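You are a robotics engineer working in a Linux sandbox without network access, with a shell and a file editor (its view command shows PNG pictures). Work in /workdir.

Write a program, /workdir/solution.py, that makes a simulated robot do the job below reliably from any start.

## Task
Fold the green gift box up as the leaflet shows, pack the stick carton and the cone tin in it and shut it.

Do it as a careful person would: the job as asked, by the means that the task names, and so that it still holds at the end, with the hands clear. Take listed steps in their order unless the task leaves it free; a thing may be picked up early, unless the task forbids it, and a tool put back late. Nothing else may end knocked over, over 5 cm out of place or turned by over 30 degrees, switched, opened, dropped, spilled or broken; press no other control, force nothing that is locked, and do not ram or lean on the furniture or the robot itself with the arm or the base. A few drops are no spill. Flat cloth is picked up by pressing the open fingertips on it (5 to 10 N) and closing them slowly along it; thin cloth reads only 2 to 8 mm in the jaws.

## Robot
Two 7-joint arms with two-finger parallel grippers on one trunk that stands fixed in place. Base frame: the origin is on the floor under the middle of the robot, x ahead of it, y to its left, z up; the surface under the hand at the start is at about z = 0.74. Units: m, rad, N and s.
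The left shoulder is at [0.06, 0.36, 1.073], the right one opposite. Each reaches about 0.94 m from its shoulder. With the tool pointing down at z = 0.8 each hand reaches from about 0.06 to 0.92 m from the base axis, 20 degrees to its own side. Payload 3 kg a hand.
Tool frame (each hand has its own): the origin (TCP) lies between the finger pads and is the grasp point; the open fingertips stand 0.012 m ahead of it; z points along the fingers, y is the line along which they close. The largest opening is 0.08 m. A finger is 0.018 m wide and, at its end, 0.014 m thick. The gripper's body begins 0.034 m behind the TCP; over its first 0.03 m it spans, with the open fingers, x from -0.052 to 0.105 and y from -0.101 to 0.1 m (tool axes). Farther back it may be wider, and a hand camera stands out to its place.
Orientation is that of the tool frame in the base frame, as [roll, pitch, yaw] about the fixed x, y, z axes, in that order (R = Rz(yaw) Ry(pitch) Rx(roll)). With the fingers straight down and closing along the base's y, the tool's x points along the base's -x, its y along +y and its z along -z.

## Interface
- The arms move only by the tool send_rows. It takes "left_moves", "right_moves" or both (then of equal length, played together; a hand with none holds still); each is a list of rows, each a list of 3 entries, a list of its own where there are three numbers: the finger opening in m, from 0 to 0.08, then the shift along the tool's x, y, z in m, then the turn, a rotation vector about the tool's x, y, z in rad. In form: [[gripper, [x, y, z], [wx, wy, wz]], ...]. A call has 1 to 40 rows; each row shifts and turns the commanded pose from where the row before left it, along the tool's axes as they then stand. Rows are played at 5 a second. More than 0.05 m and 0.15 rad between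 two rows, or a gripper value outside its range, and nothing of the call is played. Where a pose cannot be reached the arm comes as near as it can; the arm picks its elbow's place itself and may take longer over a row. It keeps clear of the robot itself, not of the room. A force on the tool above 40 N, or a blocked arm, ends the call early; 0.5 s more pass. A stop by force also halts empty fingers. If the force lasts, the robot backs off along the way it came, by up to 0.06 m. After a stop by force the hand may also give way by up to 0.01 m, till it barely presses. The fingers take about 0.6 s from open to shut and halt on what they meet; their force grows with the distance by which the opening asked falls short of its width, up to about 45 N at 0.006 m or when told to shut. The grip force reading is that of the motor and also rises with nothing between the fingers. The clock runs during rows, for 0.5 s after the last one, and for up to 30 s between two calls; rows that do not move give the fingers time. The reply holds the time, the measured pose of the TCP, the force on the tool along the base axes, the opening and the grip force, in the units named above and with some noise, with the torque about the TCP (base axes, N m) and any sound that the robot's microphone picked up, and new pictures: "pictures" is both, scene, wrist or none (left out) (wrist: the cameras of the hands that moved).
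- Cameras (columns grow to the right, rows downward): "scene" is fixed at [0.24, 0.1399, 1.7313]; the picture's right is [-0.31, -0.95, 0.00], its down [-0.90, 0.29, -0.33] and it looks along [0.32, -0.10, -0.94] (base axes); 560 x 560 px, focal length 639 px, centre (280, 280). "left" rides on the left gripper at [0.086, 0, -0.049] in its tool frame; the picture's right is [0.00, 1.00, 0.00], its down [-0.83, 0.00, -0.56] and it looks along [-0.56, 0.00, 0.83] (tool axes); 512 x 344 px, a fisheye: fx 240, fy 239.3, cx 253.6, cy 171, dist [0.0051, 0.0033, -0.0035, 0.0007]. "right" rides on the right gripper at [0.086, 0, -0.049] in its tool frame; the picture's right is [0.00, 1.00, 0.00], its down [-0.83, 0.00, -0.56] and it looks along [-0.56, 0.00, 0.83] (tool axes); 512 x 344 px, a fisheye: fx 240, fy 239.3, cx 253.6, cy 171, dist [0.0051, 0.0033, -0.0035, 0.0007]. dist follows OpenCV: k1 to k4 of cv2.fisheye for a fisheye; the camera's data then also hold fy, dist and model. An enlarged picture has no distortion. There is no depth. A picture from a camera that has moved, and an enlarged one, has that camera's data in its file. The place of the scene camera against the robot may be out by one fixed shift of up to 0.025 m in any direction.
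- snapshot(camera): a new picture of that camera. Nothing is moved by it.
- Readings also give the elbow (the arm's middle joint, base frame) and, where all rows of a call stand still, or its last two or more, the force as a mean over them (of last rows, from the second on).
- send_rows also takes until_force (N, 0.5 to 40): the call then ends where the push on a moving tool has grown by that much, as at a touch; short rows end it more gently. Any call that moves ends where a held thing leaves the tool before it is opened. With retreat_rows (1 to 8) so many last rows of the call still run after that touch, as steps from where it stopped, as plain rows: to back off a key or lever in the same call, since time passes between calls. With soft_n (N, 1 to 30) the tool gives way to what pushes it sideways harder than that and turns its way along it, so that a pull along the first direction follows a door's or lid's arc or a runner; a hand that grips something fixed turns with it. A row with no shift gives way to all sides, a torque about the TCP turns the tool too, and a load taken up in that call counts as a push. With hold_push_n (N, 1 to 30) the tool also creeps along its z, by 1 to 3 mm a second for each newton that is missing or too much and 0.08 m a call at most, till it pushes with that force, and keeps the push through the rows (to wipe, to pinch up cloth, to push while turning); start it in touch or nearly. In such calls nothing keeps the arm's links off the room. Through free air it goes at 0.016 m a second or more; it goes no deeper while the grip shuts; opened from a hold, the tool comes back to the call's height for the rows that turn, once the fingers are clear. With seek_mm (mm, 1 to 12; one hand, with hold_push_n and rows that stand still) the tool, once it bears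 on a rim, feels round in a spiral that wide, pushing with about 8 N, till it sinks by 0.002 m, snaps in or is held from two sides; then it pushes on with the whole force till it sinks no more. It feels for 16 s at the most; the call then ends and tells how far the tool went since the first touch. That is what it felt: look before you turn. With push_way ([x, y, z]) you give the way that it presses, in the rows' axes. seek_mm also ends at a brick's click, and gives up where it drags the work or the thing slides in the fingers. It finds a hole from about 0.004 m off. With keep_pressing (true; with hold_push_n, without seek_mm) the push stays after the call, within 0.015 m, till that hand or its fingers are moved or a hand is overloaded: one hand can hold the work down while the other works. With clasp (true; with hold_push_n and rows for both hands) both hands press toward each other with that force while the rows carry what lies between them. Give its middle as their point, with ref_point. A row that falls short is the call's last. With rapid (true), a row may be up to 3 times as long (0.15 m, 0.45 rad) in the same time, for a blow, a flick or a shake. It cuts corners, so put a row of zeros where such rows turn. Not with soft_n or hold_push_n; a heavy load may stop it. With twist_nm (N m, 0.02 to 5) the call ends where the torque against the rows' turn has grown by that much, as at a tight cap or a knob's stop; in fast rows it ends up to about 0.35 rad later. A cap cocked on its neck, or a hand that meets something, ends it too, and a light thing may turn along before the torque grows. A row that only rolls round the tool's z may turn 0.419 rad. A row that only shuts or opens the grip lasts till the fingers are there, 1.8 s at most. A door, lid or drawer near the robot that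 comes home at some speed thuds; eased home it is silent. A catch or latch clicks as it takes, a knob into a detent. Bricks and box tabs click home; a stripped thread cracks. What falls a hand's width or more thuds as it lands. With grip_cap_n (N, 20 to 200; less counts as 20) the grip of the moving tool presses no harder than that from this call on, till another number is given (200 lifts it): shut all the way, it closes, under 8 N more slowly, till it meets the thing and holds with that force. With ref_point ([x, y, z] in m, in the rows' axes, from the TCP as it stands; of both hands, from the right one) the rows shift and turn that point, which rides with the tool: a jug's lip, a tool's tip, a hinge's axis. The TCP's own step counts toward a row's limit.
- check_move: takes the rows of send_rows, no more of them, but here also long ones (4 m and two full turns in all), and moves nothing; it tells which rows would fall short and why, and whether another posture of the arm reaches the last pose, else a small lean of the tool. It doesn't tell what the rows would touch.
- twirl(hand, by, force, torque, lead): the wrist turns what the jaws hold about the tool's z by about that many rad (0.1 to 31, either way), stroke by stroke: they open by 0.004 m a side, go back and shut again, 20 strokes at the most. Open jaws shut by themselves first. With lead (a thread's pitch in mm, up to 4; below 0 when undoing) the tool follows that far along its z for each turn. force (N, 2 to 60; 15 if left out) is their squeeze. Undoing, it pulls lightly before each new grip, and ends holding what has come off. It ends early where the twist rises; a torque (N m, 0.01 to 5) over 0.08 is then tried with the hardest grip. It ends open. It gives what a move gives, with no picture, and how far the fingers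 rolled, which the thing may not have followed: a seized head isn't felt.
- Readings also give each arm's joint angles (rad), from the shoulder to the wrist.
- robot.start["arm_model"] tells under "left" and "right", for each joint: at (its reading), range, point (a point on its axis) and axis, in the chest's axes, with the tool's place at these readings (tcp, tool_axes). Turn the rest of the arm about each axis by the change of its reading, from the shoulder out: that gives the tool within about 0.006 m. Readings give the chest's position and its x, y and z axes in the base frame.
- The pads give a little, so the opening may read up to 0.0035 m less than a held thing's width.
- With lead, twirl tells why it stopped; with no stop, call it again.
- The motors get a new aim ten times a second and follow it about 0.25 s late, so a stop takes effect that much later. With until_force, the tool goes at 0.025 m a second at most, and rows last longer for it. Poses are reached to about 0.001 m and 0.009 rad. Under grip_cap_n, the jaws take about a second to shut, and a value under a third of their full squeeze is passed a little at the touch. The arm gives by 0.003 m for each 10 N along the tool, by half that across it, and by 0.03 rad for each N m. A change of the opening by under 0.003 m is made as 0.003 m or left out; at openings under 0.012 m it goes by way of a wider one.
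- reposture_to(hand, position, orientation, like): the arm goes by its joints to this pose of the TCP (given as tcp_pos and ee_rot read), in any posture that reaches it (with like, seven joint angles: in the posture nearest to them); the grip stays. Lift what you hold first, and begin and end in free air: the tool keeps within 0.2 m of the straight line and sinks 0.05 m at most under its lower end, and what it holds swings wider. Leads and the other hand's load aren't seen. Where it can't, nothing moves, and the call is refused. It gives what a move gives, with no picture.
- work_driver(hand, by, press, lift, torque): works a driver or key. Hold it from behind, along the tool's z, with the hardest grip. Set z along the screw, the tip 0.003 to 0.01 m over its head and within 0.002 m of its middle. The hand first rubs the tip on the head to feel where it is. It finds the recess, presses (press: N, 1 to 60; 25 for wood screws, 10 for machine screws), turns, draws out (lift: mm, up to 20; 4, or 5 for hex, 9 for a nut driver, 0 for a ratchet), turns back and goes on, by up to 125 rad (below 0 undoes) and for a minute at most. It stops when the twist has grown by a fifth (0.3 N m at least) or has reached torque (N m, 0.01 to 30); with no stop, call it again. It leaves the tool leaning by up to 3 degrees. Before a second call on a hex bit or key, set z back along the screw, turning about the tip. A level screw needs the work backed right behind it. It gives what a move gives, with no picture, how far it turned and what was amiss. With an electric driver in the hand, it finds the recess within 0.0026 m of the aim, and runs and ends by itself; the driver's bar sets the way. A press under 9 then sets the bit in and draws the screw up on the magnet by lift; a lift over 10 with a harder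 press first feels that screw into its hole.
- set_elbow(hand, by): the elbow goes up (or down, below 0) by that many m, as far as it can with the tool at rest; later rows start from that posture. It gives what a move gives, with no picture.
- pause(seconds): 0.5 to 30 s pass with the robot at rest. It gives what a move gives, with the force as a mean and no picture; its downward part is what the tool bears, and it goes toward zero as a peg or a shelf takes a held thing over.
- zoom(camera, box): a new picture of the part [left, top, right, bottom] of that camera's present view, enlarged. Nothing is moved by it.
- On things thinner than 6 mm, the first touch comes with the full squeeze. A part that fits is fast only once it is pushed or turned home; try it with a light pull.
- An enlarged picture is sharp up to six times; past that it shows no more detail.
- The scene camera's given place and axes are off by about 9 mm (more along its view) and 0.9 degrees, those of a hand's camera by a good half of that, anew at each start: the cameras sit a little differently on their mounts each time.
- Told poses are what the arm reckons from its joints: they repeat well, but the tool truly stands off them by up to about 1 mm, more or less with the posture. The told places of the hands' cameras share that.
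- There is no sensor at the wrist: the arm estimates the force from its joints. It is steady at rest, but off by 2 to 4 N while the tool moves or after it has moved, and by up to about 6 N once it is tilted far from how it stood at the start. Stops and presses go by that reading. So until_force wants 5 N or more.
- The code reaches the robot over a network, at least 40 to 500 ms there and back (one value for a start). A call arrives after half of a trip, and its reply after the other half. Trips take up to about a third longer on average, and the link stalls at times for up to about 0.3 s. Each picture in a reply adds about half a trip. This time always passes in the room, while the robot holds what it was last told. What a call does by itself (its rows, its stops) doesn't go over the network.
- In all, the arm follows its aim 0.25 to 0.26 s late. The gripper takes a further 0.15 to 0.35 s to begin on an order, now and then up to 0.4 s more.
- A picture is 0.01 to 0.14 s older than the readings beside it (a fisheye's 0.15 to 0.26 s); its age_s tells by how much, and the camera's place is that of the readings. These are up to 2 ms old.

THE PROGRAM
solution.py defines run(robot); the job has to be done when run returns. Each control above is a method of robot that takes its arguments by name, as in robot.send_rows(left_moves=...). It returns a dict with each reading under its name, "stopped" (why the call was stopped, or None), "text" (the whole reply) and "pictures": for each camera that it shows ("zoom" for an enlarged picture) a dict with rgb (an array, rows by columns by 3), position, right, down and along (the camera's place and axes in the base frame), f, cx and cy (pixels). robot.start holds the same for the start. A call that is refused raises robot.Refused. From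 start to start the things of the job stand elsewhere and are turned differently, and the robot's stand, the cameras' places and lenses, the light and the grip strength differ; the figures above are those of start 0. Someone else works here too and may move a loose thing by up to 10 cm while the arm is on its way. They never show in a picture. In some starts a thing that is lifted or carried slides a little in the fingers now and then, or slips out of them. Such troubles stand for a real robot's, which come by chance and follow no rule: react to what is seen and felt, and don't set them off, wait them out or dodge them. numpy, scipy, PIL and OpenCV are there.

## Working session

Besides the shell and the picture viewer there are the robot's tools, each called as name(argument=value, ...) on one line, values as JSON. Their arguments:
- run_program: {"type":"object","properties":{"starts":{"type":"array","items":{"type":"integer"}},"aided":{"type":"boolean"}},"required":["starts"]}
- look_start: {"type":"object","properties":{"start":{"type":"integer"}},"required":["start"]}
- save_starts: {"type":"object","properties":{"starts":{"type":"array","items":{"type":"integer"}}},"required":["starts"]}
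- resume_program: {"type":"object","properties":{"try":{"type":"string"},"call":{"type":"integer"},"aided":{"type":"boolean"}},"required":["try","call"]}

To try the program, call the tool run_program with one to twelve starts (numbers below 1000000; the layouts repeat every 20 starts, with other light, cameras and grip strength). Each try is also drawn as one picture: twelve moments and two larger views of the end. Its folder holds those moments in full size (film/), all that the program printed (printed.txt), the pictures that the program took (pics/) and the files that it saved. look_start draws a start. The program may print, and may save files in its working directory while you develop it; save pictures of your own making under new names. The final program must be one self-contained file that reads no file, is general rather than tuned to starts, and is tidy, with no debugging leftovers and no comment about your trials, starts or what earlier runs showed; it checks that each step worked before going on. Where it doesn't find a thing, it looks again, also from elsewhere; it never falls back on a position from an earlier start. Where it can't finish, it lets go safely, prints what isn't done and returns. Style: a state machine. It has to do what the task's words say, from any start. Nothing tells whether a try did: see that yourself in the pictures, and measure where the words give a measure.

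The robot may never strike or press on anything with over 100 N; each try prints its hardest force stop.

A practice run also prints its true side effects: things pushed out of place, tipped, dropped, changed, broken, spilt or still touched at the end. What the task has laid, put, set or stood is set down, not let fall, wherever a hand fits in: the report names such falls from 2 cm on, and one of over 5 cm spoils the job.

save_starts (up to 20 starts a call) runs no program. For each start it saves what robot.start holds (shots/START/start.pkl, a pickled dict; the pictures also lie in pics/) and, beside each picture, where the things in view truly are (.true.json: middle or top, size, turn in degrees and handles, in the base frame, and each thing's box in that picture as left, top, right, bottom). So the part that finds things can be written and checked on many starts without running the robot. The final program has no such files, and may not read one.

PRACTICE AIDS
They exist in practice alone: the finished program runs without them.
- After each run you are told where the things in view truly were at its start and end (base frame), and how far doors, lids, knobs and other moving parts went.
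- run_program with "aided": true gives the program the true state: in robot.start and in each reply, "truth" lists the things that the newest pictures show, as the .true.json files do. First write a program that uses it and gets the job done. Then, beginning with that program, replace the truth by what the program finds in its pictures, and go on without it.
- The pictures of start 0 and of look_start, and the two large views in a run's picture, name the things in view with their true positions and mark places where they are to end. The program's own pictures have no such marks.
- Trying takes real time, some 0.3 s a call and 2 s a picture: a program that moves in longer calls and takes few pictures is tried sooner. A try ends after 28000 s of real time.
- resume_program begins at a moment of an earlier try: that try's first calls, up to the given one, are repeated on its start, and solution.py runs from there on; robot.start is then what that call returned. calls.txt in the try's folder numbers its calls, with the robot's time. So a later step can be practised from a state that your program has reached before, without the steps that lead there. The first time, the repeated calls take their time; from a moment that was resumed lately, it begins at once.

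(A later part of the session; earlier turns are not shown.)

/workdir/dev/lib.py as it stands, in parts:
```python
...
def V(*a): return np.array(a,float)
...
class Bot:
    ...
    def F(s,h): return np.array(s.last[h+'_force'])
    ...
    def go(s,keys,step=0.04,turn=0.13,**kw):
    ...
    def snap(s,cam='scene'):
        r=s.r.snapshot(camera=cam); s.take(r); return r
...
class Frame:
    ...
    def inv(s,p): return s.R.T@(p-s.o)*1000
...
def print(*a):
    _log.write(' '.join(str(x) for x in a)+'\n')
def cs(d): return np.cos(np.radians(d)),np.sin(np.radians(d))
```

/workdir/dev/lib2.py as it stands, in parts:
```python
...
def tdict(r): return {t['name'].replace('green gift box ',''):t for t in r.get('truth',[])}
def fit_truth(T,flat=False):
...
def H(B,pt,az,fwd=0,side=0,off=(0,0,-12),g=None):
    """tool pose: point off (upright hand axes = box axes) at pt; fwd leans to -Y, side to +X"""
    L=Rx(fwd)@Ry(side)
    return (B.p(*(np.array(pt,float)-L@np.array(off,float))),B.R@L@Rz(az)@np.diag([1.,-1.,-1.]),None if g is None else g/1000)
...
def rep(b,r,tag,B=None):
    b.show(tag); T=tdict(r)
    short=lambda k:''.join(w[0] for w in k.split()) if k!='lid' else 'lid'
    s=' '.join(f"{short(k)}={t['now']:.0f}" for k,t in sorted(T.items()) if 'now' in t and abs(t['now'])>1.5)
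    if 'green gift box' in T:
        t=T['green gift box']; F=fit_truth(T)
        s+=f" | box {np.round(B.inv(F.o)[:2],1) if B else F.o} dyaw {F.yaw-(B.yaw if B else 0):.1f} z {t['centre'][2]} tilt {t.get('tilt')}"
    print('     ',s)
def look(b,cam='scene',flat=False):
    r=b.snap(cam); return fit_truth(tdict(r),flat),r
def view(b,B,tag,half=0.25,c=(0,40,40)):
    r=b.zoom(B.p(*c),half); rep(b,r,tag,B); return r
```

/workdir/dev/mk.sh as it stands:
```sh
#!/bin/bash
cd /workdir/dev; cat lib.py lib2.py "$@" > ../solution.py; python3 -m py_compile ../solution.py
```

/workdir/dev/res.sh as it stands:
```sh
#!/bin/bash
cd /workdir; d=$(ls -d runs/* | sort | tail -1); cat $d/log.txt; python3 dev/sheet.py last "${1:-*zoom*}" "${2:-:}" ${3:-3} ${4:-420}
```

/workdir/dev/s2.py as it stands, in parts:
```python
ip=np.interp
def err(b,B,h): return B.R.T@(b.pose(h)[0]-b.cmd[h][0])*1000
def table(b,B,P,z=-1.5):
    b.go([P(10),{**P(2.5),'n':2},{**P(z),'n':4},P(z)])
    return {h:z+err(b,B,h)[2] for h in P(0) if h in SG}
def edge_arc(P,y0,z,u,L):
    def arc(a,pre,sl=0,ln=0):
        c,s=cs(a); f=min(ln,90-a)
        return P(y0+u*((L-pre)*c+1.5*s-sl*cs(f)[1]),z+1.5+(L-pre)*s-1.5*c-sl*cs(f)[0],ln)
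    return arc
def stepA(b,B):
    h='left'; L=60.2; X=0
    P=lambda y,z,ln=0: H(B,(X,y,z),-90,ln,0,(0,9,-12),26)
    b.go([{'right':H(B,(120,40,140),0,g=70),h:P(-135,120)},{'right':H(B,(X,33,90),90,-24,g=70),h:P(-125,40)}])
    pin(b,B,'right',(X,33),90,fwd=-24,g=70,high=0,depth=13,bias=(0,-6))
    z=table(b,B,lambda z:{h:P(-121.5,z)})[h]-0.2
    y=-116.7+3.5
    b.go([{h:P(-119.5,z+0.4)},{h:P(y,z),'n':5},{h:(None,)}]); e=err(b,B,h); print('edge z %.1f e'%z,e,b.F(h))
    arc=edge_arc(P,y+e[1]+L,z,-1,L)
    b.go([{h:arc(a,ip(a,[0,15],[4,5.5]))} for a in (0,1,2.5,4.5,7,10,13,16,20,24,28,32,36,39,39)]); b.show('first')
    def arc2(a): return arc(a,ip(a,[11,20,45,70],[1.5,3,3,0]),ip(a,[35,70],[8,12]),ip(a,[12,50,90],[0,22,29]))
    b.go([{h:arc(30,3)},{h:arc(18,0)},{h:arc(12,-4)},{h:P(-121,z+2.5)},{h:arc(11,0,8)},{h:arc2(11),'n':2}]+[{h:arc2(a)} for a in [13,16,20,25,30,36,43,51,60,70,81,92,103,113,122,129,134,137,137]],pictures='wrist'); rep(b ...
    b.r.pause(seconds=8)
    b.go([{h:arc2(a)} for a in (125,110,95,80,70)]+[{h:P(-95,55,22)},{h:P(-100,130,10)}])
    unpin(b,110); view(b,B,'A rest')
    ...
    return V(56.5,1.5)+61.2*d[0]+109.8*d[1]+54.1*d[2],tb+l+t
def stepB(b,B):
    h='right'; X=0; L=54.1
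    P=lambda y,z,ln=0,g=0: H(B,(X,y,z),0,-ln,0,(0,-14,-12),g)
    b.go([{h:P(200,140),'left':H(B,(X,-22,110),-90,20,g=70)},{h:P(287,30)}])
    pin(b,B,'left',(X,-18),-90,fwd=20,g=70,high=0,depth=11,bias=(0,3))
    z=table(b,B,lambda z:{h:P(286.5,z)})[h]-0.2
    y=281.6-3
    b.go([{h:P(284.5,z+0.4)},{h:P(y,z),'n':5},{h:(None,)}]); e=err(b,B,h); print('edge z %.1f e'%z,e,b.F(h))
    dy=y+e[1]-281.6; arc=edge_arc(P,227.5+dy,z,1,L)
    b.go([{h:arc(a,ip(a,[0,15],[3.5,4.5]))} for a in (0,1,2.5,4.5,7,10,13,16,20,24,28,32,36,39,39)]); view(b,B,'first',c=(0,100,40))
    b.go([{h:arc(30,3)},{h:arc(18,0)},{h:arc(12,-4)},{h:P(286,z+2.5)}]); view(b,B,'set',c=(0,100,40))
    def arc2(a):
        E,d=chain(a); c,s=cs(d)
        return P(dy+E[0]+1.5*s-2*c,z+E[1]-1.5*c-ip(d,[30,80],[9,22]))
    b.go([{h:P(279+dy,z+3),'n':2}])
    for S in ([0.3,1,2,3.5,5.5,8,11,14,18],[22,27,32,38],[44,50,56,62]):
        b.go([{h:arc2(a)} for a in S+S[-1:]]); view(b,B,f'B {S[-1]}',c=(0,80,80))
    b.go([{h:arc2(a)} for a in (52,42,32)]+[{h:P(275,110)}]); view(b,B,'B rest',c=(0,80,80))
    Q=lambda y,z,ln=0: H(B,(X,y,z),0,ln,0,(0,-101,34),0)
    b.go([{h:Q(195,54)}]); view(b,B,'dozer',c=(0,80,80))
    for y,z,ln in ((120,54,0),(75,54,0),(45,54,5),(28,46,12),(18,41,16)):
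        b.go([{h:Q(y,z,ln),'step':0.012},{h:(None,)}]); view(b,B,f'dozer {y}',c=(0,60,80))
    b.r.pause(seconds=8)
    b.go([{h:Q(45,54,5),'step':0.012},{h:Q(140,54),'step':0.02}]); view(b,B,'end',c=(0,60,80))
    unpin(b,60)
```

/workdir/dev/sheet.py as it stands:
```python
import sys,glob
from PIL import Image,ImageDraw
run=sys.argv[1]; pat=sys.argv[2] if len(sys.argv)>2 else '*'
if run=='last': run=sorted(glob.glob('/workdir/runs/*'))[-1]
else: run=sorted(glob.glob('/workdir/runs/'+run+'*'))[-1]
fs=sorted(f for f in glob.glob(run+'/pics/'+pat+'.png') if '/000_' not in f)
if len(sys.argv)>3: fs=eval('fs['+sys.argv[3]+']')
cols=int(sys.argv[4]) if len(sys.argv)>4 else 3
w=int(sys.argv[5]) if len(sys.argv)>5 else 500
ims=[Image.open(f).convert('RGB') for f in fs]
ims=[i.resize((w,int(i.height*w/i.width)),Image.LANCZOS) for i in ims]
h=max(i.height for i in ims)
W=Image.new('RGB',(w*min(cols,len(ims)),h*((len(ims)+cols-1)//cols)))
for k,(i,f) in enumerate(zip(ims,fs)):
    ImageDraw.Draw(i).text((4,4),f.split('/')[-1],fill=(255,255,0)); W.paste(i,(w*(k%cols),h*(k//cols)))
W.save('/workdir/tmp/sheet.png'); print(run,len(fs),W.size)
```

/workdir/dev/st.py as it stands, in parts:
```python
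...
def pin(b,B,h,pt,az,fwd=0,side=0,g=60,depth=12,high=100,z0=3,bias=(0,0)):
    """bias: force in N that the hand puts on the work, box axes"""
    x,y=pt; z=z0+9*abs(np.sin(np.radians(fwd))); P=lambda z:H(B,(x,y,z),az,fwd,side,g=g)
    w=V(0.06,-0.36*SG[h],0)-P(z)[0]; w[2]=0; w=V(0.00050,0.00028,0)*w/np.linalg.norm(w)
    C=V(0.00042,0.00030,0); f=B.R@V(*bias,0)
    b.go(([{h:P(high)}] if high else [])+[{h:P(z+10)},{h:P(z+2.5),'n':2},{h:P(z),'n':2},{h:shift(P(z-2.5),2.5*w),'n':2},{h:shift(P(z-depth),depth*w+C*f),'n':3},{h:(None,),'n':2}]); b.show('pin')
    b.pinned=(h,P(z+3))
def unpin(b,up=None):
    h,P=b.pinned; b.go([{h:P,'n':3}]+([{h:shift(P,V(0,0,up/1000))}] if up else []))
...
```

View /workdir/tmp/sheet.png

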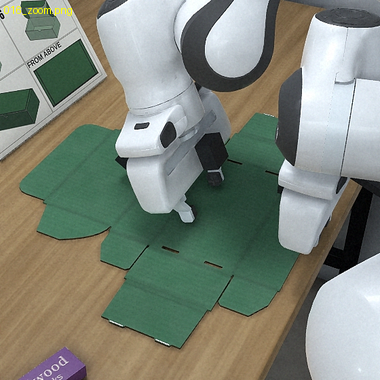

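```bash
cd /workdir/dev; cat > e19.py <<'E'
def run(robot):
    b=Bot(robot); B,r=look(b,flat=True); b.strict=True
    h='left'; L=60.2; X=0
    P=lambda y,z,ln=0: H(B,(X,y,z),-90,ln,0,(0,9,-12),26)
    def st(tag):
        r=b.snap('left'); T=tdict(r); F=fit_truth(T)
        print(tag,'fw',T['front wall']['now'],'box',np.round(B.inv(F.o)[:2],1),'e',np.round(err(b,B,h),1),'F',b.F(h),'pin',b.F('right'),np.round(err(b,B,'right'),1))
        return B.inv(F.o)[1]
    try:
        b.go([{'right':H(B,(120,40,140),0,g=70),h:P(-135,120)},{'right':H(B,(X,33,90),90,-24,g=70),h:P(-125,40)}])
        pin(b,B,'right',(X,33),90,fwd=-24,g=70,high=0,depth=7,bias=(0,-2))
        z=table(b,B,lambda z:{h:P(-121.5,z)})[h]+0.1
        dy=st('free')
        for pre,top in ((1.5,10),(2.2,10),(3,10),(4,10),(6,10),(3,30)):
            arc=edge_arc(P,-56.5+dy,z,-1,L)
            b.go([{h:arc(0,-2)},{h:arc(0,pre),'n':int(pre+3)},{h:(None,),'n':2}]); st(f'pre {pre}')
            b.go([{h:arc(a,pre)} for a in (1,2.5,4.5,7,10,13,16,20,25,30) if a<=top]+[{h:(None,),'n':2}]); st('   lifted')
            b.go([{h:arc(top,-4),'n':2},{h:P(-121+dy,z+2.5)}]); dy=st('   rest')
    except Abort: view(b,B,'abort')
E
./mk.sh st.py s2.py e19.py
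```

```text
(no output)
```

resume_program(try="022_start3", call=4, aided=true)

```text
start 3: the program ran to its end; ended at 71 s after 41 calls; force stops 0; side effects: gift mailer is still touched; picture: runs/033_start3/film.png
truly, at the start (base frame, m): green gift box middle [0.414, 0.024, 0.741], turned -93.0 degrees; stick carton middle [0.451, 0.382, 0.749], turned -108.0 degrees; green gift box inside top [0.418, 0.023, 0.743], turned -93.0 degrees; cone tin middle [0.603, -0.231, 0.749], turned 101.0 degrees; green gift box right lid wing middle [0.581, -0.104, 0.741], turned to 0.0 degrees (shut 90.0, open 0.0); green gift box right back ear middle [0.493, -0.11, 0.741], turned to 0.0 degrees (shut 90.0, open 0.0); green gift box right outer wall middle [0.407, -0.115, 0.741], turned to 0.0 degrees (shut 90.0, open 0.0); green gift box right wall top middle [0.405, -0.149, 0.741], turned to 0.0 degrees (shut 90.0, open 0.0); green gift box lid middle [0.586, 0.015, 0.741], turned to -0.0 degrees (shut 90.0, open 0.0); green gift box back wall middle [0.501, 0.019, 0.741], turned to -0.0 degrees (shut 90.0, open 0.0); green gift box right inner wall middle [0.404, -0.182, 0.741], turned to 0.0 degrees (shut 90.0, open 0.0); green gift box tuck flap middle [0.668, 0.011, 0.741], turned to -0.0 degrees (shut 90.0, open 0.0); green gift box left lid wing middle [0.593, 0.134, 0.741], turned to 0.0 degrees (shut 90.0, open 0.0); green gift box left back ear middle [0.506, 0.149, 0.741], turned to 0.0 degrees (shut 90.0, open 0.0); leaflet middle [0.818, -0.014, 0.873], turned -94.0 degrees; green gift box left inner wall middle [0.424, 0.23, 0.741], turned to 0.0 degrees (shut 90.0, open 0.0)
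truly, at the end (base frame, m): green gift box middle [0.397, 0.006, 0.741], turned -91.0 degrees; stick carton middle [0.451, 0.382, 0.749], turned -108.0 degrees; green gift box inside top [0.401, 0.006, 0.743], turned -91.0 degrees; cone tin middle [0.603, -0.231, 0.749], turned 101.0 degrees; green gift box front wall middle [0.31, 0.008, 0.742], turned to 0.0 degrees (shut 90.0, open 0.0); green gift box back wall middle [0.484, 0.005, 0.741], turned to 0.0 degrees (shut 90.0, open 0.0); green gift box right front ear middle [0.309, -0.122, 0.742], turned to 0.0 degrees (shut 90.0, open 0.0); green gift box right outer wall middle [0.395, -0.133, 0.742], turned to 0.4 degrees (shut 90.0, open 0.0); green gift box left front ear middle [0.313, 0.138, 0.742], turned to 0.1 degrees (shut 90.0, open 0.0); green gift box right back ear middle [0.481, -0.125, 0.742], turned to 0.1 degrees (shut 90.0, open 0.0); green gift box left outer wall middle [0.399, 0.145, 0.742], turned to 0.2 degrees (shut 90.0, open 0.0); green gift box left back ear middle [0.485, 0.135, 0.742], turned to 0.2 degrees (shut 90.0, open 0.0); green gift box lid middle [0.57, 0.004, 0.742], turned to 0.1 degrees (shut 90.0, open 0.0); green gift box right wall top middle [0.394, -0.166, 0.742], turned to -0.0 degrees (shut 90.0, open 0.0); green gift box left wall top middle [0.4, 0.179, 0.742], turned to -0.0 degrees (shut 90.0, open 0.0); green gift box left lid wing middle [0.572, 0.123, 0.742], turned to 0.2 degrees (shut 90.0, open 0.0)
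truly, parts that move: green gift box right lid wing turns from 90 (shut) to 0 (open) degrees: 0 at the start, 0 to 0 on the way, 0 at the end; green gift box right back ear turns from 90 (shut) to 0 (open) degrees: 0 at the start, 0 to 0.1 on the way, 0.1 at the end; green gift box right outer wall turns from 90 (shut) to 0 (open) degrees: 0 at the start, 0 to 0.4 on the way, 0.4 at the end; green gift box right wall top turns from 90 (shut) to 0 (open) degrees: 0 at the start, 0 to 0 on the way, -0 at the end; green gift box lid turns from 90 (shut) to 0 (open) degrees: -0 at the start, -0 to 0.1 on the way, 0.1 at the end; green gift box back wall turns from 90 (shut) to 0 (open) degrees: -0 at the start, -0 to 4 on the way, 0 at the end; green gift box right inner wall turns from 90 (shut) to 0 (open) degrees: 0 at the start, 0 to 0 on the way, 0 at the end; green gift box tuck flap turns from 90 (shut) to 0 (open) degrees: -0 at the start, -0 to -0 on the way, -0 at the end
```

```bash
cd /workdir; cat $(ls -d runs/* | sort | tail -1)/log.txt
```

```text
[pin] t=19.2 l: e=[ 1.2 -1.1 -0.1] a=0.5 F=[ 0.7  1.3 -1.3] w=26.1 r: e=[2.1 1.  7. ] a=0.5 F=[ 1.3  0.  11.8] w=69.8
free fw 0.0 box [ 0.1 -0. ] e [1.5 1.1 1.7] F [0.2 2.3 6.4] pin [ 1.4 -0.1 11.7] [-1.   2.1  7. ]
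pre 1.5 fw 0.0 box [ 0.1 -0. ] e [ 1.1 -2.4 -0. ] F [-10.3   2.5   1.5] pin [ 1.6  0.1 11.5] [-1.   2.1  7. ]
   lifted fw 4.6 box [-0.1  1. ] e [ 0.8 -1.5 -1.6] F [-9.  -0.4 -2.1] pin [ 4.  -0.6 11.9] [-1.1  3.1  7.5]
   rest fw 0.6 box [0.1 0.4] e [ 1.3  1.7 -0.2] F [0.9 0.2 2. ] pin [ 3.7 -1.1 10.7] [-1.   2.8  7.2]
pre 2.2 fw 0.4 box [0.1 0.4] e [ 1.1 -2.5  0.2] F [-10.9   0.7   3.5] pin [ 4.2 -1.4 10.5] [-1.   2.8  7.2]
   lifted fw 4.6 box [0.1 1. ] e [ 1.2 -2.3 -1.4] F [-8.6 -1.7 -3.2] pin [ 4.7 -1.4 11.2] [-1.   3.3  7.5]
   rest fw 0.8 box [0.1 1. ] e [ 0.7  1.7 -0.1] F [0.  0.  0.6] pin [ 4.4 -1.4 10.1] [-0.9  3.   7.2]
pre 3 fw 0.5 box [0.1 1. ] e [ 1.1 -3.6 -0.1] F [-11.9  -0.6   3.5] pin [ 5.1 -1.4  9.3] [-0.9  3.   7.2]
   lifted fw 4.7 box [-0.1  2. ] e [ 0.6 -2.6 -1.6] F [-8.5  1.8 -3.2] pin [ 5.2 -0.8 10.2] [-1.   3.5  7.5]
   rest fw 0.5 box [-0.1  1.4] e [ 1.1  1.6 -0.6] F [2.6 0.5 0.6] pin [ 2.7 -1.5 10.7] [-0.9  2.7  7.2]
pre 4 fw 0.1 box [-0.1  3. ] e [ 0.7 -2.9  0.1] F [-13.3   0.4   2.8] pin [ 4.7 -1.3  9.9] [-0.8  3.3  7.2]
   lifted fw 5.0 box [-0.1  4.2] e [ 0.6 -1.9 -1.7] F [-9.3  0.7 -2.4] pin [ 5.  -1.6 10.3] [-0.9  3.6  7.2]
   rest fw 0.7 box [-0.3  3.4] e [ 1.6  1.7 -0.3] F [ 1.6  0.1 -1.5] pin [ 3.6 -1.4 10.5] [-0.9  2.7  7.1]
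pre 6 fw 0.4 box [-0.5  6.2] e [ 0.2 -3.5 -0. ] F [-11.6   2.3   1.6] pin [ 6.5 -0.5  8.8] [-0.6  3.7  7. ]
   lifted fw 6.2 box [-0.5  8.6] e [ 0.4 -1.6 -1.6] F [-7.   0.1 -3.7] pin [ 5.2 -2.1 10.6] [-0.5  3.5  7.1]
   rest fw 0.3 box [-0.5  8. ] e [ 0.6  1.7 -0.2] F [ 1.4 -0.6 -0.4] pin [ 2.9 -2.1 10.3] [-0.8  2.6  7. ]
pre 3 fw 0.2 box [-0.5  8.2] e [ 0.9 -3.5  0.2] F [-12.5   3.8   3.2] pin [ 4.1 -1.4  9.3] [-0.9  2.8  7. ]
   lifted fw 14.4 box [-0.9 12.2] e [ 0.4 -3.1 -1.7] F [-15.6   0.   -1.3] pin [ 7.9 -1.2 12.4] [-1.   5.2  8.5]
   rest fw 0.0 box [-0.9 10.8] e [ 1.2  1.7 -0.4] F [ 1.6 -0.4  0.4] pin [ 3.8  1.2 11.8] [-0.7  2.5  6.8]
```

```bash
cd /workdir/dev; python3 - <<'E'
s=open('s2.py').read()
a=s.index('def stepA')
new='''def FP(B): return lambda y,z,ln=0: H(B,(0,y,z),-90,ln,0,(0,9,-12),26)
def engage(b,B,z,y=-116.7):
    h='left'; P=FP(B)
    b.go([{h:P(y-4,z+0.4)},{h:P(y+3,z),'n':6},{h:(None,)}]); e=err(b,B,h); print('edge z %.1f e'%z,e,b.F(h))
    return y+3+e[1]+116.7
def crease_back(b,B):
    h='left'; P=FP(B)
    b.go([{'right':H(B,(120,70,140),0,g=70),h:P(-135,120)},{'right':H(B,(0,72,70),90,-15,g=70),h:P(-123,30)}])
    pin(b,B,'right',(0,72),90,fwd=-15,g=70,high=0,depth=11,bias=(0,-4))
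    z=table(b,B,lambda z:{h:P(-121.5,z)})[h]-0.1
    dy=engage(b,B,z)
    def arc(a,pre):
        f=ip(a,[0,22,30,45],[0,13,13,10]); E=V(56.5+dy,z+1.5)+113*V(-cs(a)[0],cs(a)[1])+(60.2-pre)*V(-cs(a+f)[0],cs(a+f)[1])-1.5*V(cs(a+f)[1],cs(a+f)[0])
        return P(*E)
    for S in ([0,0.3,0.8,1.5,2.5,4,6,8,10,12.5],[15,17.5,20,22.5,25],[28,31,34,37],[40,44,48,52]):
        b.go([{h:arc(a,ip(a,[0,8,35,50],[3,4,4,3]))} for a in S+S[-1:]]); view(b,B,f'base {S[-1]}',c=(0,0,50))
    b.go([{h:arc(44,2)},{h:arc(36,0)},{h:arc(28,-6)},{h:P(-130,90)}]); view(b,B,'let go',c=(0,0,50))
    unpin(b,50); view(b,B,'unpinned',c=(0,40,50))
    return z
def stepA(b,B,z):
    h='left'; L=60.2; P=FP(B)
    b.go([{'right':H(B,(0,8,60),90,-24,g=70)}])
    pin(b,B,'right',(0,8),90,fwd=-24,g=70,high=0,depth=11,bias=(0,-4))
    B,r=look(b); rep(b,r,'pinned',B); P=FP(B)
    b.go([{h:P(-123,10)},{h:P(-122,z+2),'n':2}])
    arc=edge_arc(P,-56.5+engage(b,B,z),z,-1,L)
    b.go([{h:arc(a,ip(a,[0,15],[3.5,5]))} for a in (0,1,2.5,4.5,7,10,13,16,20,24,28,32,36,39,39)]); view(b,B,'first')
    b.go([{h:arc(30,3)},{h:arc(18,0)},{h:arc(12,-4)},{h:P(-121,z+2.5)}])
    unpin(b,8); pin(b,B,'right',(0,30),90,fwd=-24,g=70,high=0,depth=8,bias=(0,-1.5))
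    def arc2(a): return arc(a,ip(a,[11,20,45,70],[1.5,3,3,0]),ip(a,[35,70],[8,12]),ip(a,[12,50,90],[0,22,29]))
    b.go([{h:arc(11,0,8)},{h:arc2(11),'n':2}]+[{h:arc2(a)} for a in [13,16,20,25,30,36,43,51,60,70,81,92,103,113,122,129,134,137,137]]); view(b,B,'top')
    b.r.pause(seconds=8)
    b.go([{h:arc2(a)} for a in (125,110,95,80,70)]+[{h:P(-95,55,22)},{h:P(-100,130,10)}])
    unpin(b,110); view(b,B,'A rest')
'''
open('s2.py','w').write(s[:a]+new)
E
cat > e17.py <<'E'
def run(robot):
    b=Bot(robot); B,r=look(b,flat=True); b.strict=True
    try:
        z=crease_back(b,B)
        stepA(b,B,z)
    except Abort: view(b,B,'abort')
E
./mk.sh st.py s2.py e17.py
```

```text
(no output)
```

resume_program(try="022_start3", call=4, aided=true)

```text
start 3: the program ran to its end; ended at 33 s after 12 calls; force stops 0; side effects: gift mailer front is still touched; gift mailer back is still touched; picture: runs/034_start3/film.png
truly, at the start (base frame, m): green gift box middle [0.414, 0.024, 0.741], turned -93.0 degrees; stick carton middle [0.451, 0.382, 0.749], turned -108.0 degrees; green gift box inside top [0.418, 0.023, 0.743], turned -93.0 degrees; cone tin middle [0.603, -0.231, 0.749], turned 101.0 degrees; green gift box right lid wing middle [0.581, -0.104, 0.741], turned to 0.0 degrees (shut 90.0, open 0.0); green gift box right back ear middle [0.493, -0.11, 0.741], turned to 0.0 degrees (shut 90.0, open 0.0); green gift box right outer wall middle [0.407, -0.115, 0.741], turned to 0.0 degrees (shut 90.0, open 0.0); green gift box right wall top middle [0.405, -0.149, 0.741], turned to 0.0 degrees (shut 90.0, open 0.0); green gift box lid middle [0.586, 0.015, 0.741], turned to -0.0 degrees (shut 90.0, open 0.0); green gift box back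 wall middle [0.501, 0.019, 0.741], turned to -0.0 degrees (shut 90.0, open 0.0); green gift box right inner wall middle [0.404, -0.182, 0.741], turned to 0.0 degrees (shut 90.0, open 0.0); green gift box tuck flap middle [0.668, 0.011, 0.741], turned to -0.0 degrees (shut 90.0, open 0.0); green gift box left lid wing middle [0.593, 0.134, 0.741], turned to 0.0 degrees (shut 90.0, open 0.0); green gift box left back ear middle [0.506, 0.149, 0.741], turned to 0.0 degrees (shut 90.0, open 0.0); leaflet middle [0.818, -0.014, 0.873], turned -94.0 degrees; green gift box left inner wall middle [0.424, 0.23, 0.741], turned to 0.0 degrees (shut 90.0, open 0.0)
truly, at the end (base frame, m): green gift box middle [0.395, 0.006, 0.77], turned -90.0 degrees; stick carton middle [0.451, 0.382, 0.749], turned -108.0 degrees; green gift box inside top [0.399, 0.006, 0.769], turned -90.0 degrees; cone tin middle [0.603, -0.231, 0.749], turned 101.0 degrees; green gift box back wall middle [0.474, 0.006, 0.742], turned to 29.7 degrees (shut 90.0, open 0.0); green gift box front wall middle [0.322, 0.005, 0.817], turned to 10.1 degrees (shut 90.0, open 0.0); green gift box lid middle [0.56, 0.006, 0.742], turned to 0.2 degrees (shut 90.0, open 0.0); green gift box right back ear middle [0.473, -0.124, 0.742], turned to 0.1 degrees (shut 90.0, open 0.0); green gift box left back ear middle [0.472, 0.136, 0.742], turned to 0.1 degrees (shut 90.0, open 0.0); green gift box right front ear middle [0.323, -0.125, 0.817], turned to 0.1 degrees (shut 90.0, open 0.0); green gift box left front ear middle [0.323, 0.135, 0.817], turned to 0.0 degrees (shut 90.0, open 0.0); green gift box right outer wall middle [0.395, -0.133, 0.771], turned to 2.2 degrees (shut 90.0, open 0.0); green gift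 box left outer wall middle [0.395, 0.144, 0.771], turned to 2.2 degrees (shut 90.0, open 0.0); green gift box right lid wing middle [0.56, -0.114, 0.742], turned to 0.1 degrees (shut 90.0, open 0.0); green gift box left lid wing middle [0.56, 0.125, 0.742], turned to 0.2 degrees (shut 90.0, open 0.0); green gift box tuck flap middle [0.641, 0.006, 0.742], turned to -0.0 degrees (shut 90.0, open 0.0)
truly, parts that move: green gift box right lid wing turns from 90 (shut) to 0 (open) degrees: 0 at the start, 0 to 0.1 on the way, 0.1 at the end; green gift box right back ear turns from 90 (shut) to 0 (open) degrees: 0 at the start, 0 to 0.1 on the way, 0.1 at the end; green gift box right outer wall turns from 90 (shut) to 0 (open) degrees: 0 at the start, 0 to 2.2 on the way, 2.2 at the end; green gift box right wall top turns from 90 (shut) to 0 (open) degrees: 0 at the start, 0 to 0 on the way, 0 at the end; green gift box lid turns from 90 (shut) to 0 (open) degrees: -0 at the start, -0 to 0.2 on the way, 0.2 at the end; green gift box back wall turns from 90 (shut) to 0 (open) degrees: -0 at the start, -0 to 29.7 on the way, 29.7 at the end; green gift box right inner wall turns from 90 (shut) to 0 (open) degrees: 0 at the start, 0 to 0 on the way, 0 at the end; green gift box tuck flap turns from 90 (shut) to 0 (open) degrees: -0 at the start, -0 to -0 on the way, -0 at the end
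```

```bash
/workdir/dev/res.sh '*zoom' ':' 5 320
```

```text
[pin] t=19.2 l: e=[ 0.7 -1.1  0.5] a=0.5 F=[ 0.6  0.7 -0.2] w=26.1 r: e=[ 4.5  2.1 10.9] a=0.8 F=[ 3.7  2.  18.9] w=69.8
edge z 0.2 e [ 1.5612 -3.8284  0.8   ] [-11.9   0.4   2.1]
[base 12.5] t=27.2 l: e=[-3.4 -1.  -0.4] a=0.8 F=[-10.5   0.5  -0.6] w=26.1 r: e=[ 4.9  2.1 10.9] a=0.8 F=[ 4.9  2.1 18.2] w=69.8
      bw=12 fw=6 | box [-0.1  1.6] dyaw -0.1 z 0.753 tilt 12
[base 25] t=30.3 l: e=[-3.5 -1.1  1.3] a=0.7 F=[-11.2   0.9   2.5] w=25.7 r: e=[ 5.1  2.1 10.9] a=0.8 F=[ 5.5  2.1 18.1] w=69.8
      bw=25 fw=8 low=2 row=2 | box [-0.1  5.8] dyaw 0.1 z 0.766 tilt 25
NOTE left hand out of reach, approached as far as the arm can: row 3 (row 3: the arm would meet the other arm; short by 0.008 m and 0.0 rad)
[ABORT] t=32.3 l: e=[0. 0. 0.] a=0.0 F=[-12.2   1.4   3.4] w=25.7 r: e=[ 5.2  2.1 10.9] a=0.8 F=[ 5.9  2.  18. ] w=69.8
[abort] t=32.3 l: e=[0. 0. 0.] a=0.0 F=[-12.2   1.4   3.4] w=25.7 r: e=[ 5.2  2.1 10.9] a=0.8 F=[ 5.9  2.  18. ] w=69.8
      bw=30 fw=10 low=2 row=2 | box [-0.1  8.2] dyaw 0.1 z 0.77 tilt 30
/workdir/runs/034_start3 3 (960, 320)
```

View /workdir/tmp/sheet.png

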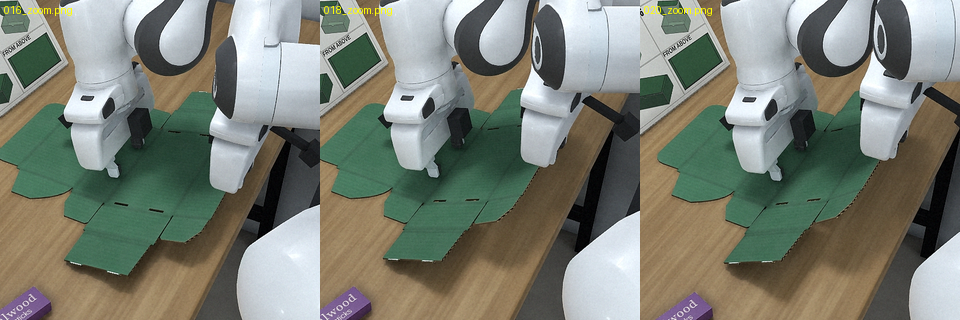

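```bash
cd /workdir/dev; python3 - <<'E'
s=open('s2.py').read()
s=s.replace("H(B,(0,72,70),90,-15,g=70)","H(B,(0,70,70),90,-25,g=70)").replace("pin(b,B,'right',(0,72),90,fwd=-15","pin(b,B,'right',(0,70),90,fwd=-25")
s=s.replace("        return P(*E)\n","        return P(*E,ip(a,[12,45],[0,20]))\n").replace("f=ip(a,[0,22,30,45],[0,13,13,10])","f=ip(a,[0,22,30,45],[0,9,10,10])").replace("[0,8,35,50],[3,4,4,3]","[0,8,35,50],[3,4.3,4.3,4.3]")
s=s.replace("for S in ([0,0.3,0.8,1.5,2.5,4,6,8,10,12.5],[15,17.5,20,22.5,25],[28,31,34,37],[40,44,48,52]):","for S in ([0,0.3,0.8,1.5,2.5,4,6,8,10,12.5,15,17.5,20,22.5,25,28,31,34,37],[40,44,48,52]):").replace("{h:P(-130,90)}","{h:P(-135,90,10)}")
open('s2.py','w').write(s)
E
./mk.sh st.py s2.py e17.py
```

```text
(no output)
```

resume_program(try="022_start3", call=4, aided=true)

```text
start 3: the program ran to its end; ended at 50 s after 21 calls; force stops 0; side effects: gift mailer is still touched; gift mailer front is still touched; picture: runs/035_start3/film.png
truly, at the start (base frame, m): green gift box middle [0.414, 0.024, 0.741], turned -93.0 degrees; stick carton middle [0.451, 0.382, 0.749], turned -108.0 degrees; green gift box inside top [0.418, 0.023, 0.743], turned -93.0 degrees; cone tin middle [0.603, -0.231, 0.749], turned 101.0 degrees; green gift box right lid wing middle [0.581, -0.104, 0.741], turned to 0.0 degrees (shut 90.0, open 0.0); green gift box right back ear middle [0.493, -0.11, 0.741], turned to 0.0 degrees (shut 90.0, open 0.0); green gift box right outer wall middle [0.407, -0.115, 0.741], turned to 0.0 degrees (shut 90.0, open 0.0); green gift box right wall top middle [0.405, -0.149, 0.741], turned to 0.0 degrees (shut 90.0, open 0.0); green gift box lid middle [0.586, 0.015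, 0.741], turned to -0.0 degrees (shut 90.0, open 0.0); green gift box back wall middle [0.501, 0.019, 0.741], turned to -0.0 degrees (shut 90.0, open 0.0); green gift box right inner wall middle [0.404, -0.182, 0.741], turned to 0.0 degrees (shut 90.0, open 0.0); green gift box tuck flap middle [0.668, 0.011, 0.741], turned to -0.0 degrees (shut 90.0, open 0.0); green gift box left lid wing middle [0.593, 0.134, 0.741], turned to 0.0 degrees (shut 90.0, open 0.0); green gift box left back ear middle [0.506, 0.149, 0.741], turned to 0.0 degrees (shut 90.0, open 0.0); leaflet middle [0.818, -0.014, 0.873], turned -94.0 degrees; green gift box left inner wall middle [0.424, 0.23, 0.741], turned to 0.0 degrees (shut 90.0, open 0.0)
truly, at the end (base frame, m): green gift box middle [0.386, 0.005, 0.741], turned -90.0 degrees; stick carton middle [0.451, 0.382, 0.749], turned -108.0 degrees; green gift box inside top [0.39, 0.005, 0.743], turned -90.0 degrees; cone tin middle [0.603, -0.231, 0.749], turned 101.0 degrees; green gift box front wall middle [0.3, 0.005, 0.75], turned to 16.1 degrees (shut 90.0, open 0.0); green gift box back wall middle [0.472, 0.005, 0.75], turned to 16.0 degrees (shut 90.0, open 0.0); green gift box right front ear middle [0.301, -0.125, 0.75], turned to 0.1 degrees (shut 90.0, open 0.0); green gift box left front ear middle [0.301, 0.135, 0.75], turned to 0.0 degrees (shut 90.0, open 0.0); green gift box right outer wall middle [0.386, -0.134, 0.742], turned to 0.9 degrees (shut 90.0, open 0.0); green gift box left outer wall middle [0.386, 0.144, 0.742], turned to 0.5 degrees (shut 90.0, open 0.0); green gift box right back ear middle [0.47, -0.125, 0.75], turned to 0.1 degrees (shut 90.0, open 0.0); green gift box left back ear middle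 [0.47, 0.135, 0.75], turned to 0.0 degrees (shut 90.0, open 0.0); green gift box lid middle [0.554, 0.005, 0.773], turned to -0.5 degrees (shut 90.0, open 0.0); green gift box right wall top middle [0.386, -0.168, 0.742], turned to -0.0 degrees (shut 90.0, open 0.0); green gift box left wall top middle [0.386, 0.178, 0.742], turned to -0.0 degrees (shut 90.0, open 0.0); green gift box right lid wing middle [0.555, -0.114, 0.773], turned to 0.1 degrees (shut 90.0, open 0.0)
truly, parts that move: green gift box right lid wing turns from 90 (shut) to 0 (open) degrees: 0 at the start, 0 to 0.1 on the way, 0.1 at the end; green gift box right back ear turns from 90 (shut) to 0 (open) degrees: 0 at the start, 0 to 0.1 on the way, 0.1 at the end; green gift box right outer wall turns from 90 (shut) to 0 (open) degrees: 0 at the start, 0 to 2.8 on the way, 0.9 at the end; green gift box right wall top turns from 90 (shut) to 0 (open) degrees: 0 at the start, 0 to 0 on the way, -0 at the end; green gift box lid turns from 90 (shut) to 0 (open) degrees: -0 at the start, -0.5 to 0.2 on the way, -0.5 at the end; green gift box back wall turns from 90 (shut) to 0 (open) degrees: -0 at the start, -0 to 50.6 on the way, 16 at the end; green gift box right inner wall turns from 90 (shut) to 0 (open) degrees: 0 at the start, 0 to 0 on the way, 0 at the end; green gift box tuck flap turns from 90 (shut) to 0 (open) degrees: -0 at the start, -0 to -0 on the way, -0 at the end
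```

```bash
/workdir/dev/res.sh '*zoom' ':' 4 320
```

```text
[pin] t=19.2 l: e=[-0.3 -1.1  0.9] a=0.5 F=[ 0.   0.3 -1.9] w=26.1 r: e=[ 4.6  2.2 10.8] a=0.8 F=[ 4.4  2.4 18.8] w=70.2
edge z 0.1 e [ 1.2612 -3.8273  0.9   ] [-13.   -0.2   0.5]
[base 37] t=29.0 l: e=[-2.6 -1.3  2.6] a=0.4 F=[-10.5   4.2   4.2] w=25.7 r: e=[ 5.5  2.2 10.8] a=0.9 F=[ 6.8  2.1 17.8] w=69.8
      bw=36 fw=10 low=3 row=2 | box [ 0.3 11.2] dyaw 0.0 z 0.775 tilt 36
[base 52] t=31.9 l: e=[-1.7 -1.7  3.5] a=0.2 F=[-8.7  1.1  7.8] w=26.1 r: e=[ 5.8  2.1 10.9] a=0.9 F=[ 7.2  2.  17.9] w=69.8
      bw=51 fw=10 low=3 row=2 | box [ 0.6 21.6] dyaw -0.2 z 0.785 tilt 51
[let go] t=34.1 l: e=[ 0.5 -1.5  0.8] a=0.2 F=[ 2.6 -1.2 -1.6] w=26.1 r: e=[ 4.7  1.9 10.6] a=0.7 F=[ 4.2  1.4 18.1] w=69.8
      bw=16 low=3 row=3 | box [0.5 2. ] dyaw 0.0 z 0.757 tilt 16
[unpinned] t=36.5 l: e=[ 0.8 -1.6  0.7] a=0.2 F=[ 2.2 -1.6 -1.2] w=26.1 r: e=[-1.7  0.5  1.7] a=0.3 F=[ 0.6 -0.4 -1.3] w=69.8
      bw=16 | box [0.5 1. ] dyaw 0.0 z 0.757 tilt 16
[pin] t=41.8 l: e=[ 0.6 -1.3  0.8] a=0.2 F=[-0.4 -0.1 -1. ] w=26.1 r: e=[ 3.8  2.1 10.9] a=0.5 F=[ 3.2 -1.2 21.6] w=69.8
[pinned] t=41.8 l: e=[ 0.6 -1.3  0.8] a=0.2 F=[-0.4 -0.1 -1. ] w=26.1 r: e=[ 3.8  2.1 10.9] a=0.5 F=[ 3.2 -1.2 21.6] w=69.8
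      bw=16 | box [0. 0.] dyaw 0.0 z 0.741 tilt 0
edge z 0.1 e [ 1.3422 -3.2057  0.3   ] [-13.3  -0.1   1.5]
NOTE left hand out of reach, approached as far as the arm can: row 10 (row 10: the arm would meet the other arm; short by 0.003 m and 0.0 rad)
[ABORT] t=49.3 l: e=[0. 0. 0.] a=0.0 F=[-10.2   1.   -3.1] w=26.1 r: e=[ 4.7  2.2 10.8] a=0.7 F=[ 5.9 -0.6 20.4] w=69.8
[abort] t=49.3 l: e=[0. 0. 0.] a=0.0 F=[-10.2   1.   -3.1] w=26.1 r: e=[ 4.7  2.2 10.8] a=0.7 F=[ 5.9 -0.6 20.4] w=69.8
      bw=16 fw=16 | box [ 0.3 -0.6] dyaw -0.2 z 0.741 tilt 0
/workdir/runs/035_start3 5 (1280, 640)
```

```bash
cd /workdir/dev; python3 - <<'E'
s=open('s2.py').read()
s=s.replace("H(B,(0,8,60),90,-24,g=70)","H(B,(0,14,60),90,-26,g=70)").replace("pin(b,B,'right',(0,8),90,fwd=-24","pin(b,B,'right',(0,14),90,fwd=-26")
s=s.replace("{h:arc(a,ip(a,[0,15],[3.5,5]))}","{h:arc(a,ip(a,[0,15],[3.5,5]),0,ip(a,[7,39],[0,12]))}").replace("{h:arc(30,3)},{h:arc(18,0)}","{h:arc(30,3,0,9)},{h:arc(18,0,0,4)}")
s=s.replace("pin(b,B,'right',(0,30),90,fwd=-24","pin(b,B,'right',(0,32),90,fwd=-26").replace("ip(a,[12,50,90],[0,22,29])","ip(a,[12,50,90],[0,24,32])")
s+='''def stepB(b,B):
    h='right'
    P=lambda y,z,ln=0: H(B,(0,y,z),90,-ln,0,(0,-9,-12),26)
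    b.go([{h:P(200,170),'left':H(B,(0,-18,110),-90,20,g=70)},{h:P(282,110)},{h:P(282,42)}])
    pin(b,B,'left',(0,-14),-90,fwd=20,g=70,high=0,depth=8,bias=(0,1.5))
    def K(a,r,ln,pre=0):
        l=ip(a,[16,40,90,100],[0,7,8,0]); E=V(56.5,1.5)+min(r,61.2)*V(*cs(a))+max(r-61.2,0)*V(*cs(a+l))+1.5*V(cs(a+l)[1],-cs(a+l)[0])
        return E
    def edge(a):
        ln=ip(a,[20,70],[0,45]); E=K(a,225-ip(a,[16,50,70],[2,2,0]),ln); f=min(ln,90-a-8)
        return P(*(E-20*V(cs(f)[1],cs(f)[0])),ln)
    for S in ([16,18,21,25,30],[36,42,48],[54,60,66,72]):
        b.go([{h:edge(a)} for a in S+S[-1:]]); view(b,B,f'B {S[-1]}',c=(0,80,80))
    for S in ([(76,190,45),(80,165,45),(84,135,45),(88,105,45)],[(93,75,45),(100,52,43),(110,48,40)],[(120,48,38),(128,48,37),(134,48,36),(138,48,36)]):
        b.go([{h:P(*K(*k),k[2])} for k in S+S[-1:]]); view(b,B,f'B {S[-1]}',c=(0,60,80))
    b.r.pause(seconds=8)
    b.go([{h:P(*K(120,48,0),38)},{h:P(*K(100,48,0),43)},{h:P(110,50,45)},{h:P(170,60,30)}]); view(b,B,'end',c=(0,60,80))
    unpin(b,70); view(b,B,'unpinned',c=(0,60,80))
'''
open('s2.py','w').write(s)
E
cat > e17.py <<'E'
def run(robot):
    b=Bot(robot); B,r=look(b,flat=True); b.strict=True
    try:
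        z=crease_back(b,B)
        stepA(b,B,z)
        B,r=look(b)
        stepB(b,B)
    except Abort: view(b,B,'abort')
E
./mk.sh st.py s2.py e17.py
```

```text
(no output)
```

resume_program(try="022_start3", call=4, aided=true)

```text
start 3: the program ran to its end; ended at 54 s after 24 calls; force stops 1, the hardest at 40 N; side effects: gift mailer is still touched; gift mailer lid is still touched; picture: runs/036_start3/film.png
truly, at the start (base frame, m): green gift box middle [0.414, 0.024, 0.741], turned -93.0 degrees; stick carton middle [0.451, 0.382, 0.749], turned -108.0 degrees; green gift box inside top [0.418, 0.023, 0.743], turned -93.0 degrees; cone tin middle [0.603, -0.231, 0.749], turned 101.0 degrees; green gift box right lid wing middle [0.581, -0.104, 0.741], turned to 0.0 degrees (shut 90.0, open 0.0); green gift box right back ear middle [0.493, -0.11, 0.741], turned to 0.0 degrees (shut 90.0, open 0.0); green gift box right outer wall middle [0.407, -0.115, 0.741], turned to 0.0 degrees (shut 90.0, open 0.0); green gift box right wall top middle [0.405, -0.149, 0.741], turned to 0.0 degrees (shut 90.0, open 0.0); green gift box lid middle [0.586, 0.015, 0.741], turned to -0.0 degrees (shut 90.0, open 0.0); green gift box back wall middle [0.501, 0.019, 0.741], turned to -0.0 degrees (shut 90.0, open 0.0); green gift box right inner wall middle [0.404, -0.182, 0.741], turned to 0.0 degrees (shut 90.0, open 0.0); green gift box tuck flap middle [0.668, 0.011, 0.741], turned to -0.0 degrees (shut 90.0, open 0.0); green gift box left lid wing middle [0.593, 0.134, 0.741], turned to 0.0 degrees (shut 90.0, open 0.0); green gift box left back ear middle [0.506, 0.149, 0.741], turned to 0.0 degrees (shut 90.0, open 0.0); leaflet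 middle [0.818, -0.014, 0.873], turned -94.0 degrees; green gift box left inner wall middle [0.424, 0.23, 0.741], turned to 0.0 degrees (shut 90.0, open 0.0)
truly, at the end (base frame, m): green gift box middle [0.386, 0.005, 0.742], turned -90.0 degrees; stick carton middle [0.451, 0.382, 0.749], turned -108.0 degrees; green gift box inside top [0.39, 0.005, 0.743], turned -90.0 degrees; cone tin middle [0.603, -0.231, 0.749], turned 101.0 degrees; green gift box front wall middle [0.301, 0.005, 0.75], turned to 15.6 degrees (shut 90.0, open 0.0); green gift box back wall middle [0.472, 0.005, 0.749], turned to 14.8 degrees (shut 90.0, open 0.0); green gift box right front ear middle [0.301, -0.125, 0.75], turned to 0.1 degrees (shut 90.0, open 0.0); green gift box left front ear middle [0.302, 0.135, 0.75], turned to 0.0 degrees (shut 90.0, open 0.0); green gift box left outer wall middle [0.386, 0.144, 0.742], turned to 0.3 degrees (shut 90.0, open 0.0); green gift box right outer wall middle [0.386, -0.134, 0.742], turned to 0.6 degrees (shut 90.0, open 0.0); green gift box left back ear middle [0.471, 0.135, 0.749], turned to 0.0 degrees (shut 90.0, open 0.0); green gift box right back ear middle [0.471, -0.125, 0.749], turned to 0.1 degrees (shut 90.0, open 0.0); green gift box lid middle [0.555, 0.005, 0.77], turned to -0.5 degrees (shut 90.0, open 0.0); green gift box left wall top middle [0.386, 0.178, 0.742], turned to -0.0 degrees (shut 90.0, open 0.0); green gift box right wall top middle [0.386, -0.168, 0.742], turned to -0.0 degrees (shut 90.0, open 0.0); green gift box left lid wing middle [0.556, 0.124, 0.771], turned to 0.2 degrees (shut 90.0, open 0.0)
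truly, parts that move: green gift box right lid wing turns from 90 (shut) to 0 (open) degrees: 0 at the start, 0 to 0.1 on the way, 0.1 at the end; green gift box right back ear turns from 90 (shut) to 0 (open) degrees: 0 at the start, 0 to 0.1 on the way, 0.1 at the end; green gift box right outer wall turns from 90 (shut) to 0 (open) degrees: 0 at the start, 0 to 2.8 on the way, 0.6 at the end; green gift box right wall top turns from 90 (shut) to 0 (open) degrees: 0 at the start, 0 to 0 on the way, -0 at the end; green gift box lid turns from 90 (shut) to 0 (open) degrees: -0 at the start, -0.5 to 0.2 on the way, -0.5 at the end; green gift box back wall turns from 90 (shut) to 0 (open) degrees: -0 at the start, -0 to 50.6 on the way, 14.8 at the end; green gift box right inner wall turns from 90 (shut) to 0 (open) degrees: 0 at the start, 0 to 0 on the way, 0 at the end; green gift box tuck flap turns from 90 (shut) to 0 (open) degrees: -0 at the start, -0 to -0 on the way, -0 at the end
```

```bash
/workdir/dev/res.sh '*zoom' '4:' 4 380 | tail -n +11 | cut -c1-170
```

```text
[pin] t=41.8 l: e=[ 0.5 -1.3  0.8] a=0.2 F=[ 1.9 -1.7  0.4] w=26.1 r: e=[ 4.3  2.3 10.8] a=0.6 F=[ 2.6 -1.2 22.4] w=69.4
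[pinned] t=41.8 l: e=[ 0.5 -1.3  0.8] a=0.2 F=[ 1.9 -1.7  0.4] w=26.1 r: e=[ 4.3  2.3 10.8] a=0.6 F=[ 2.6 -1.2 22.4] w=69.4
      bw=14 | box [0. 0.] dyaw 0.0 z 0.741 tilt 0
edge z 0.1 e [ 1.1 -3.2  0.3] [-11.7   0.4   1.6]
[first] t=50.3 l: e=[-3.2 -0.7  0.8] a=0.6 F=[-11.5   1.8  -1.4] w=26.1 r: e=[ 5.5  2.3 11. ] a=0.8 F=[ 6.8  0.2 19.9] w=69.8
      bw=15 fw=37 | box [0. 2.] dyaw 0.0 z 0.741 tilt 0
NOTE stopped in row 2 (right hand): the force on the tool passed its limit at 40 N (the readings are from after the stop); the commanded pose is now the measured one
[ABORT] t=53.7 l: e=[0. 0. 0.] a=0.0 F=[0.1 1.5 0.9] w=26.1 r: e=[0. 0. 0.] a=0.0 F=[-0.7  1.5 -0.2] w=69.8
[abort] t=53.7 l: e=[0. 0. 0.] a=0.0 F=[0.1 1.5 0.9] w=26.1 r: e=[0. 0. 0.] a=0.0 F=[-0.7  1.5 -0.2] w=69.8
      bw=15 fw=16 | box [ 0.7 -0.2] dyaw -0.2 z 0.742 tilt 0
/workdir/runs/036_start3 2 (760, 380)
```

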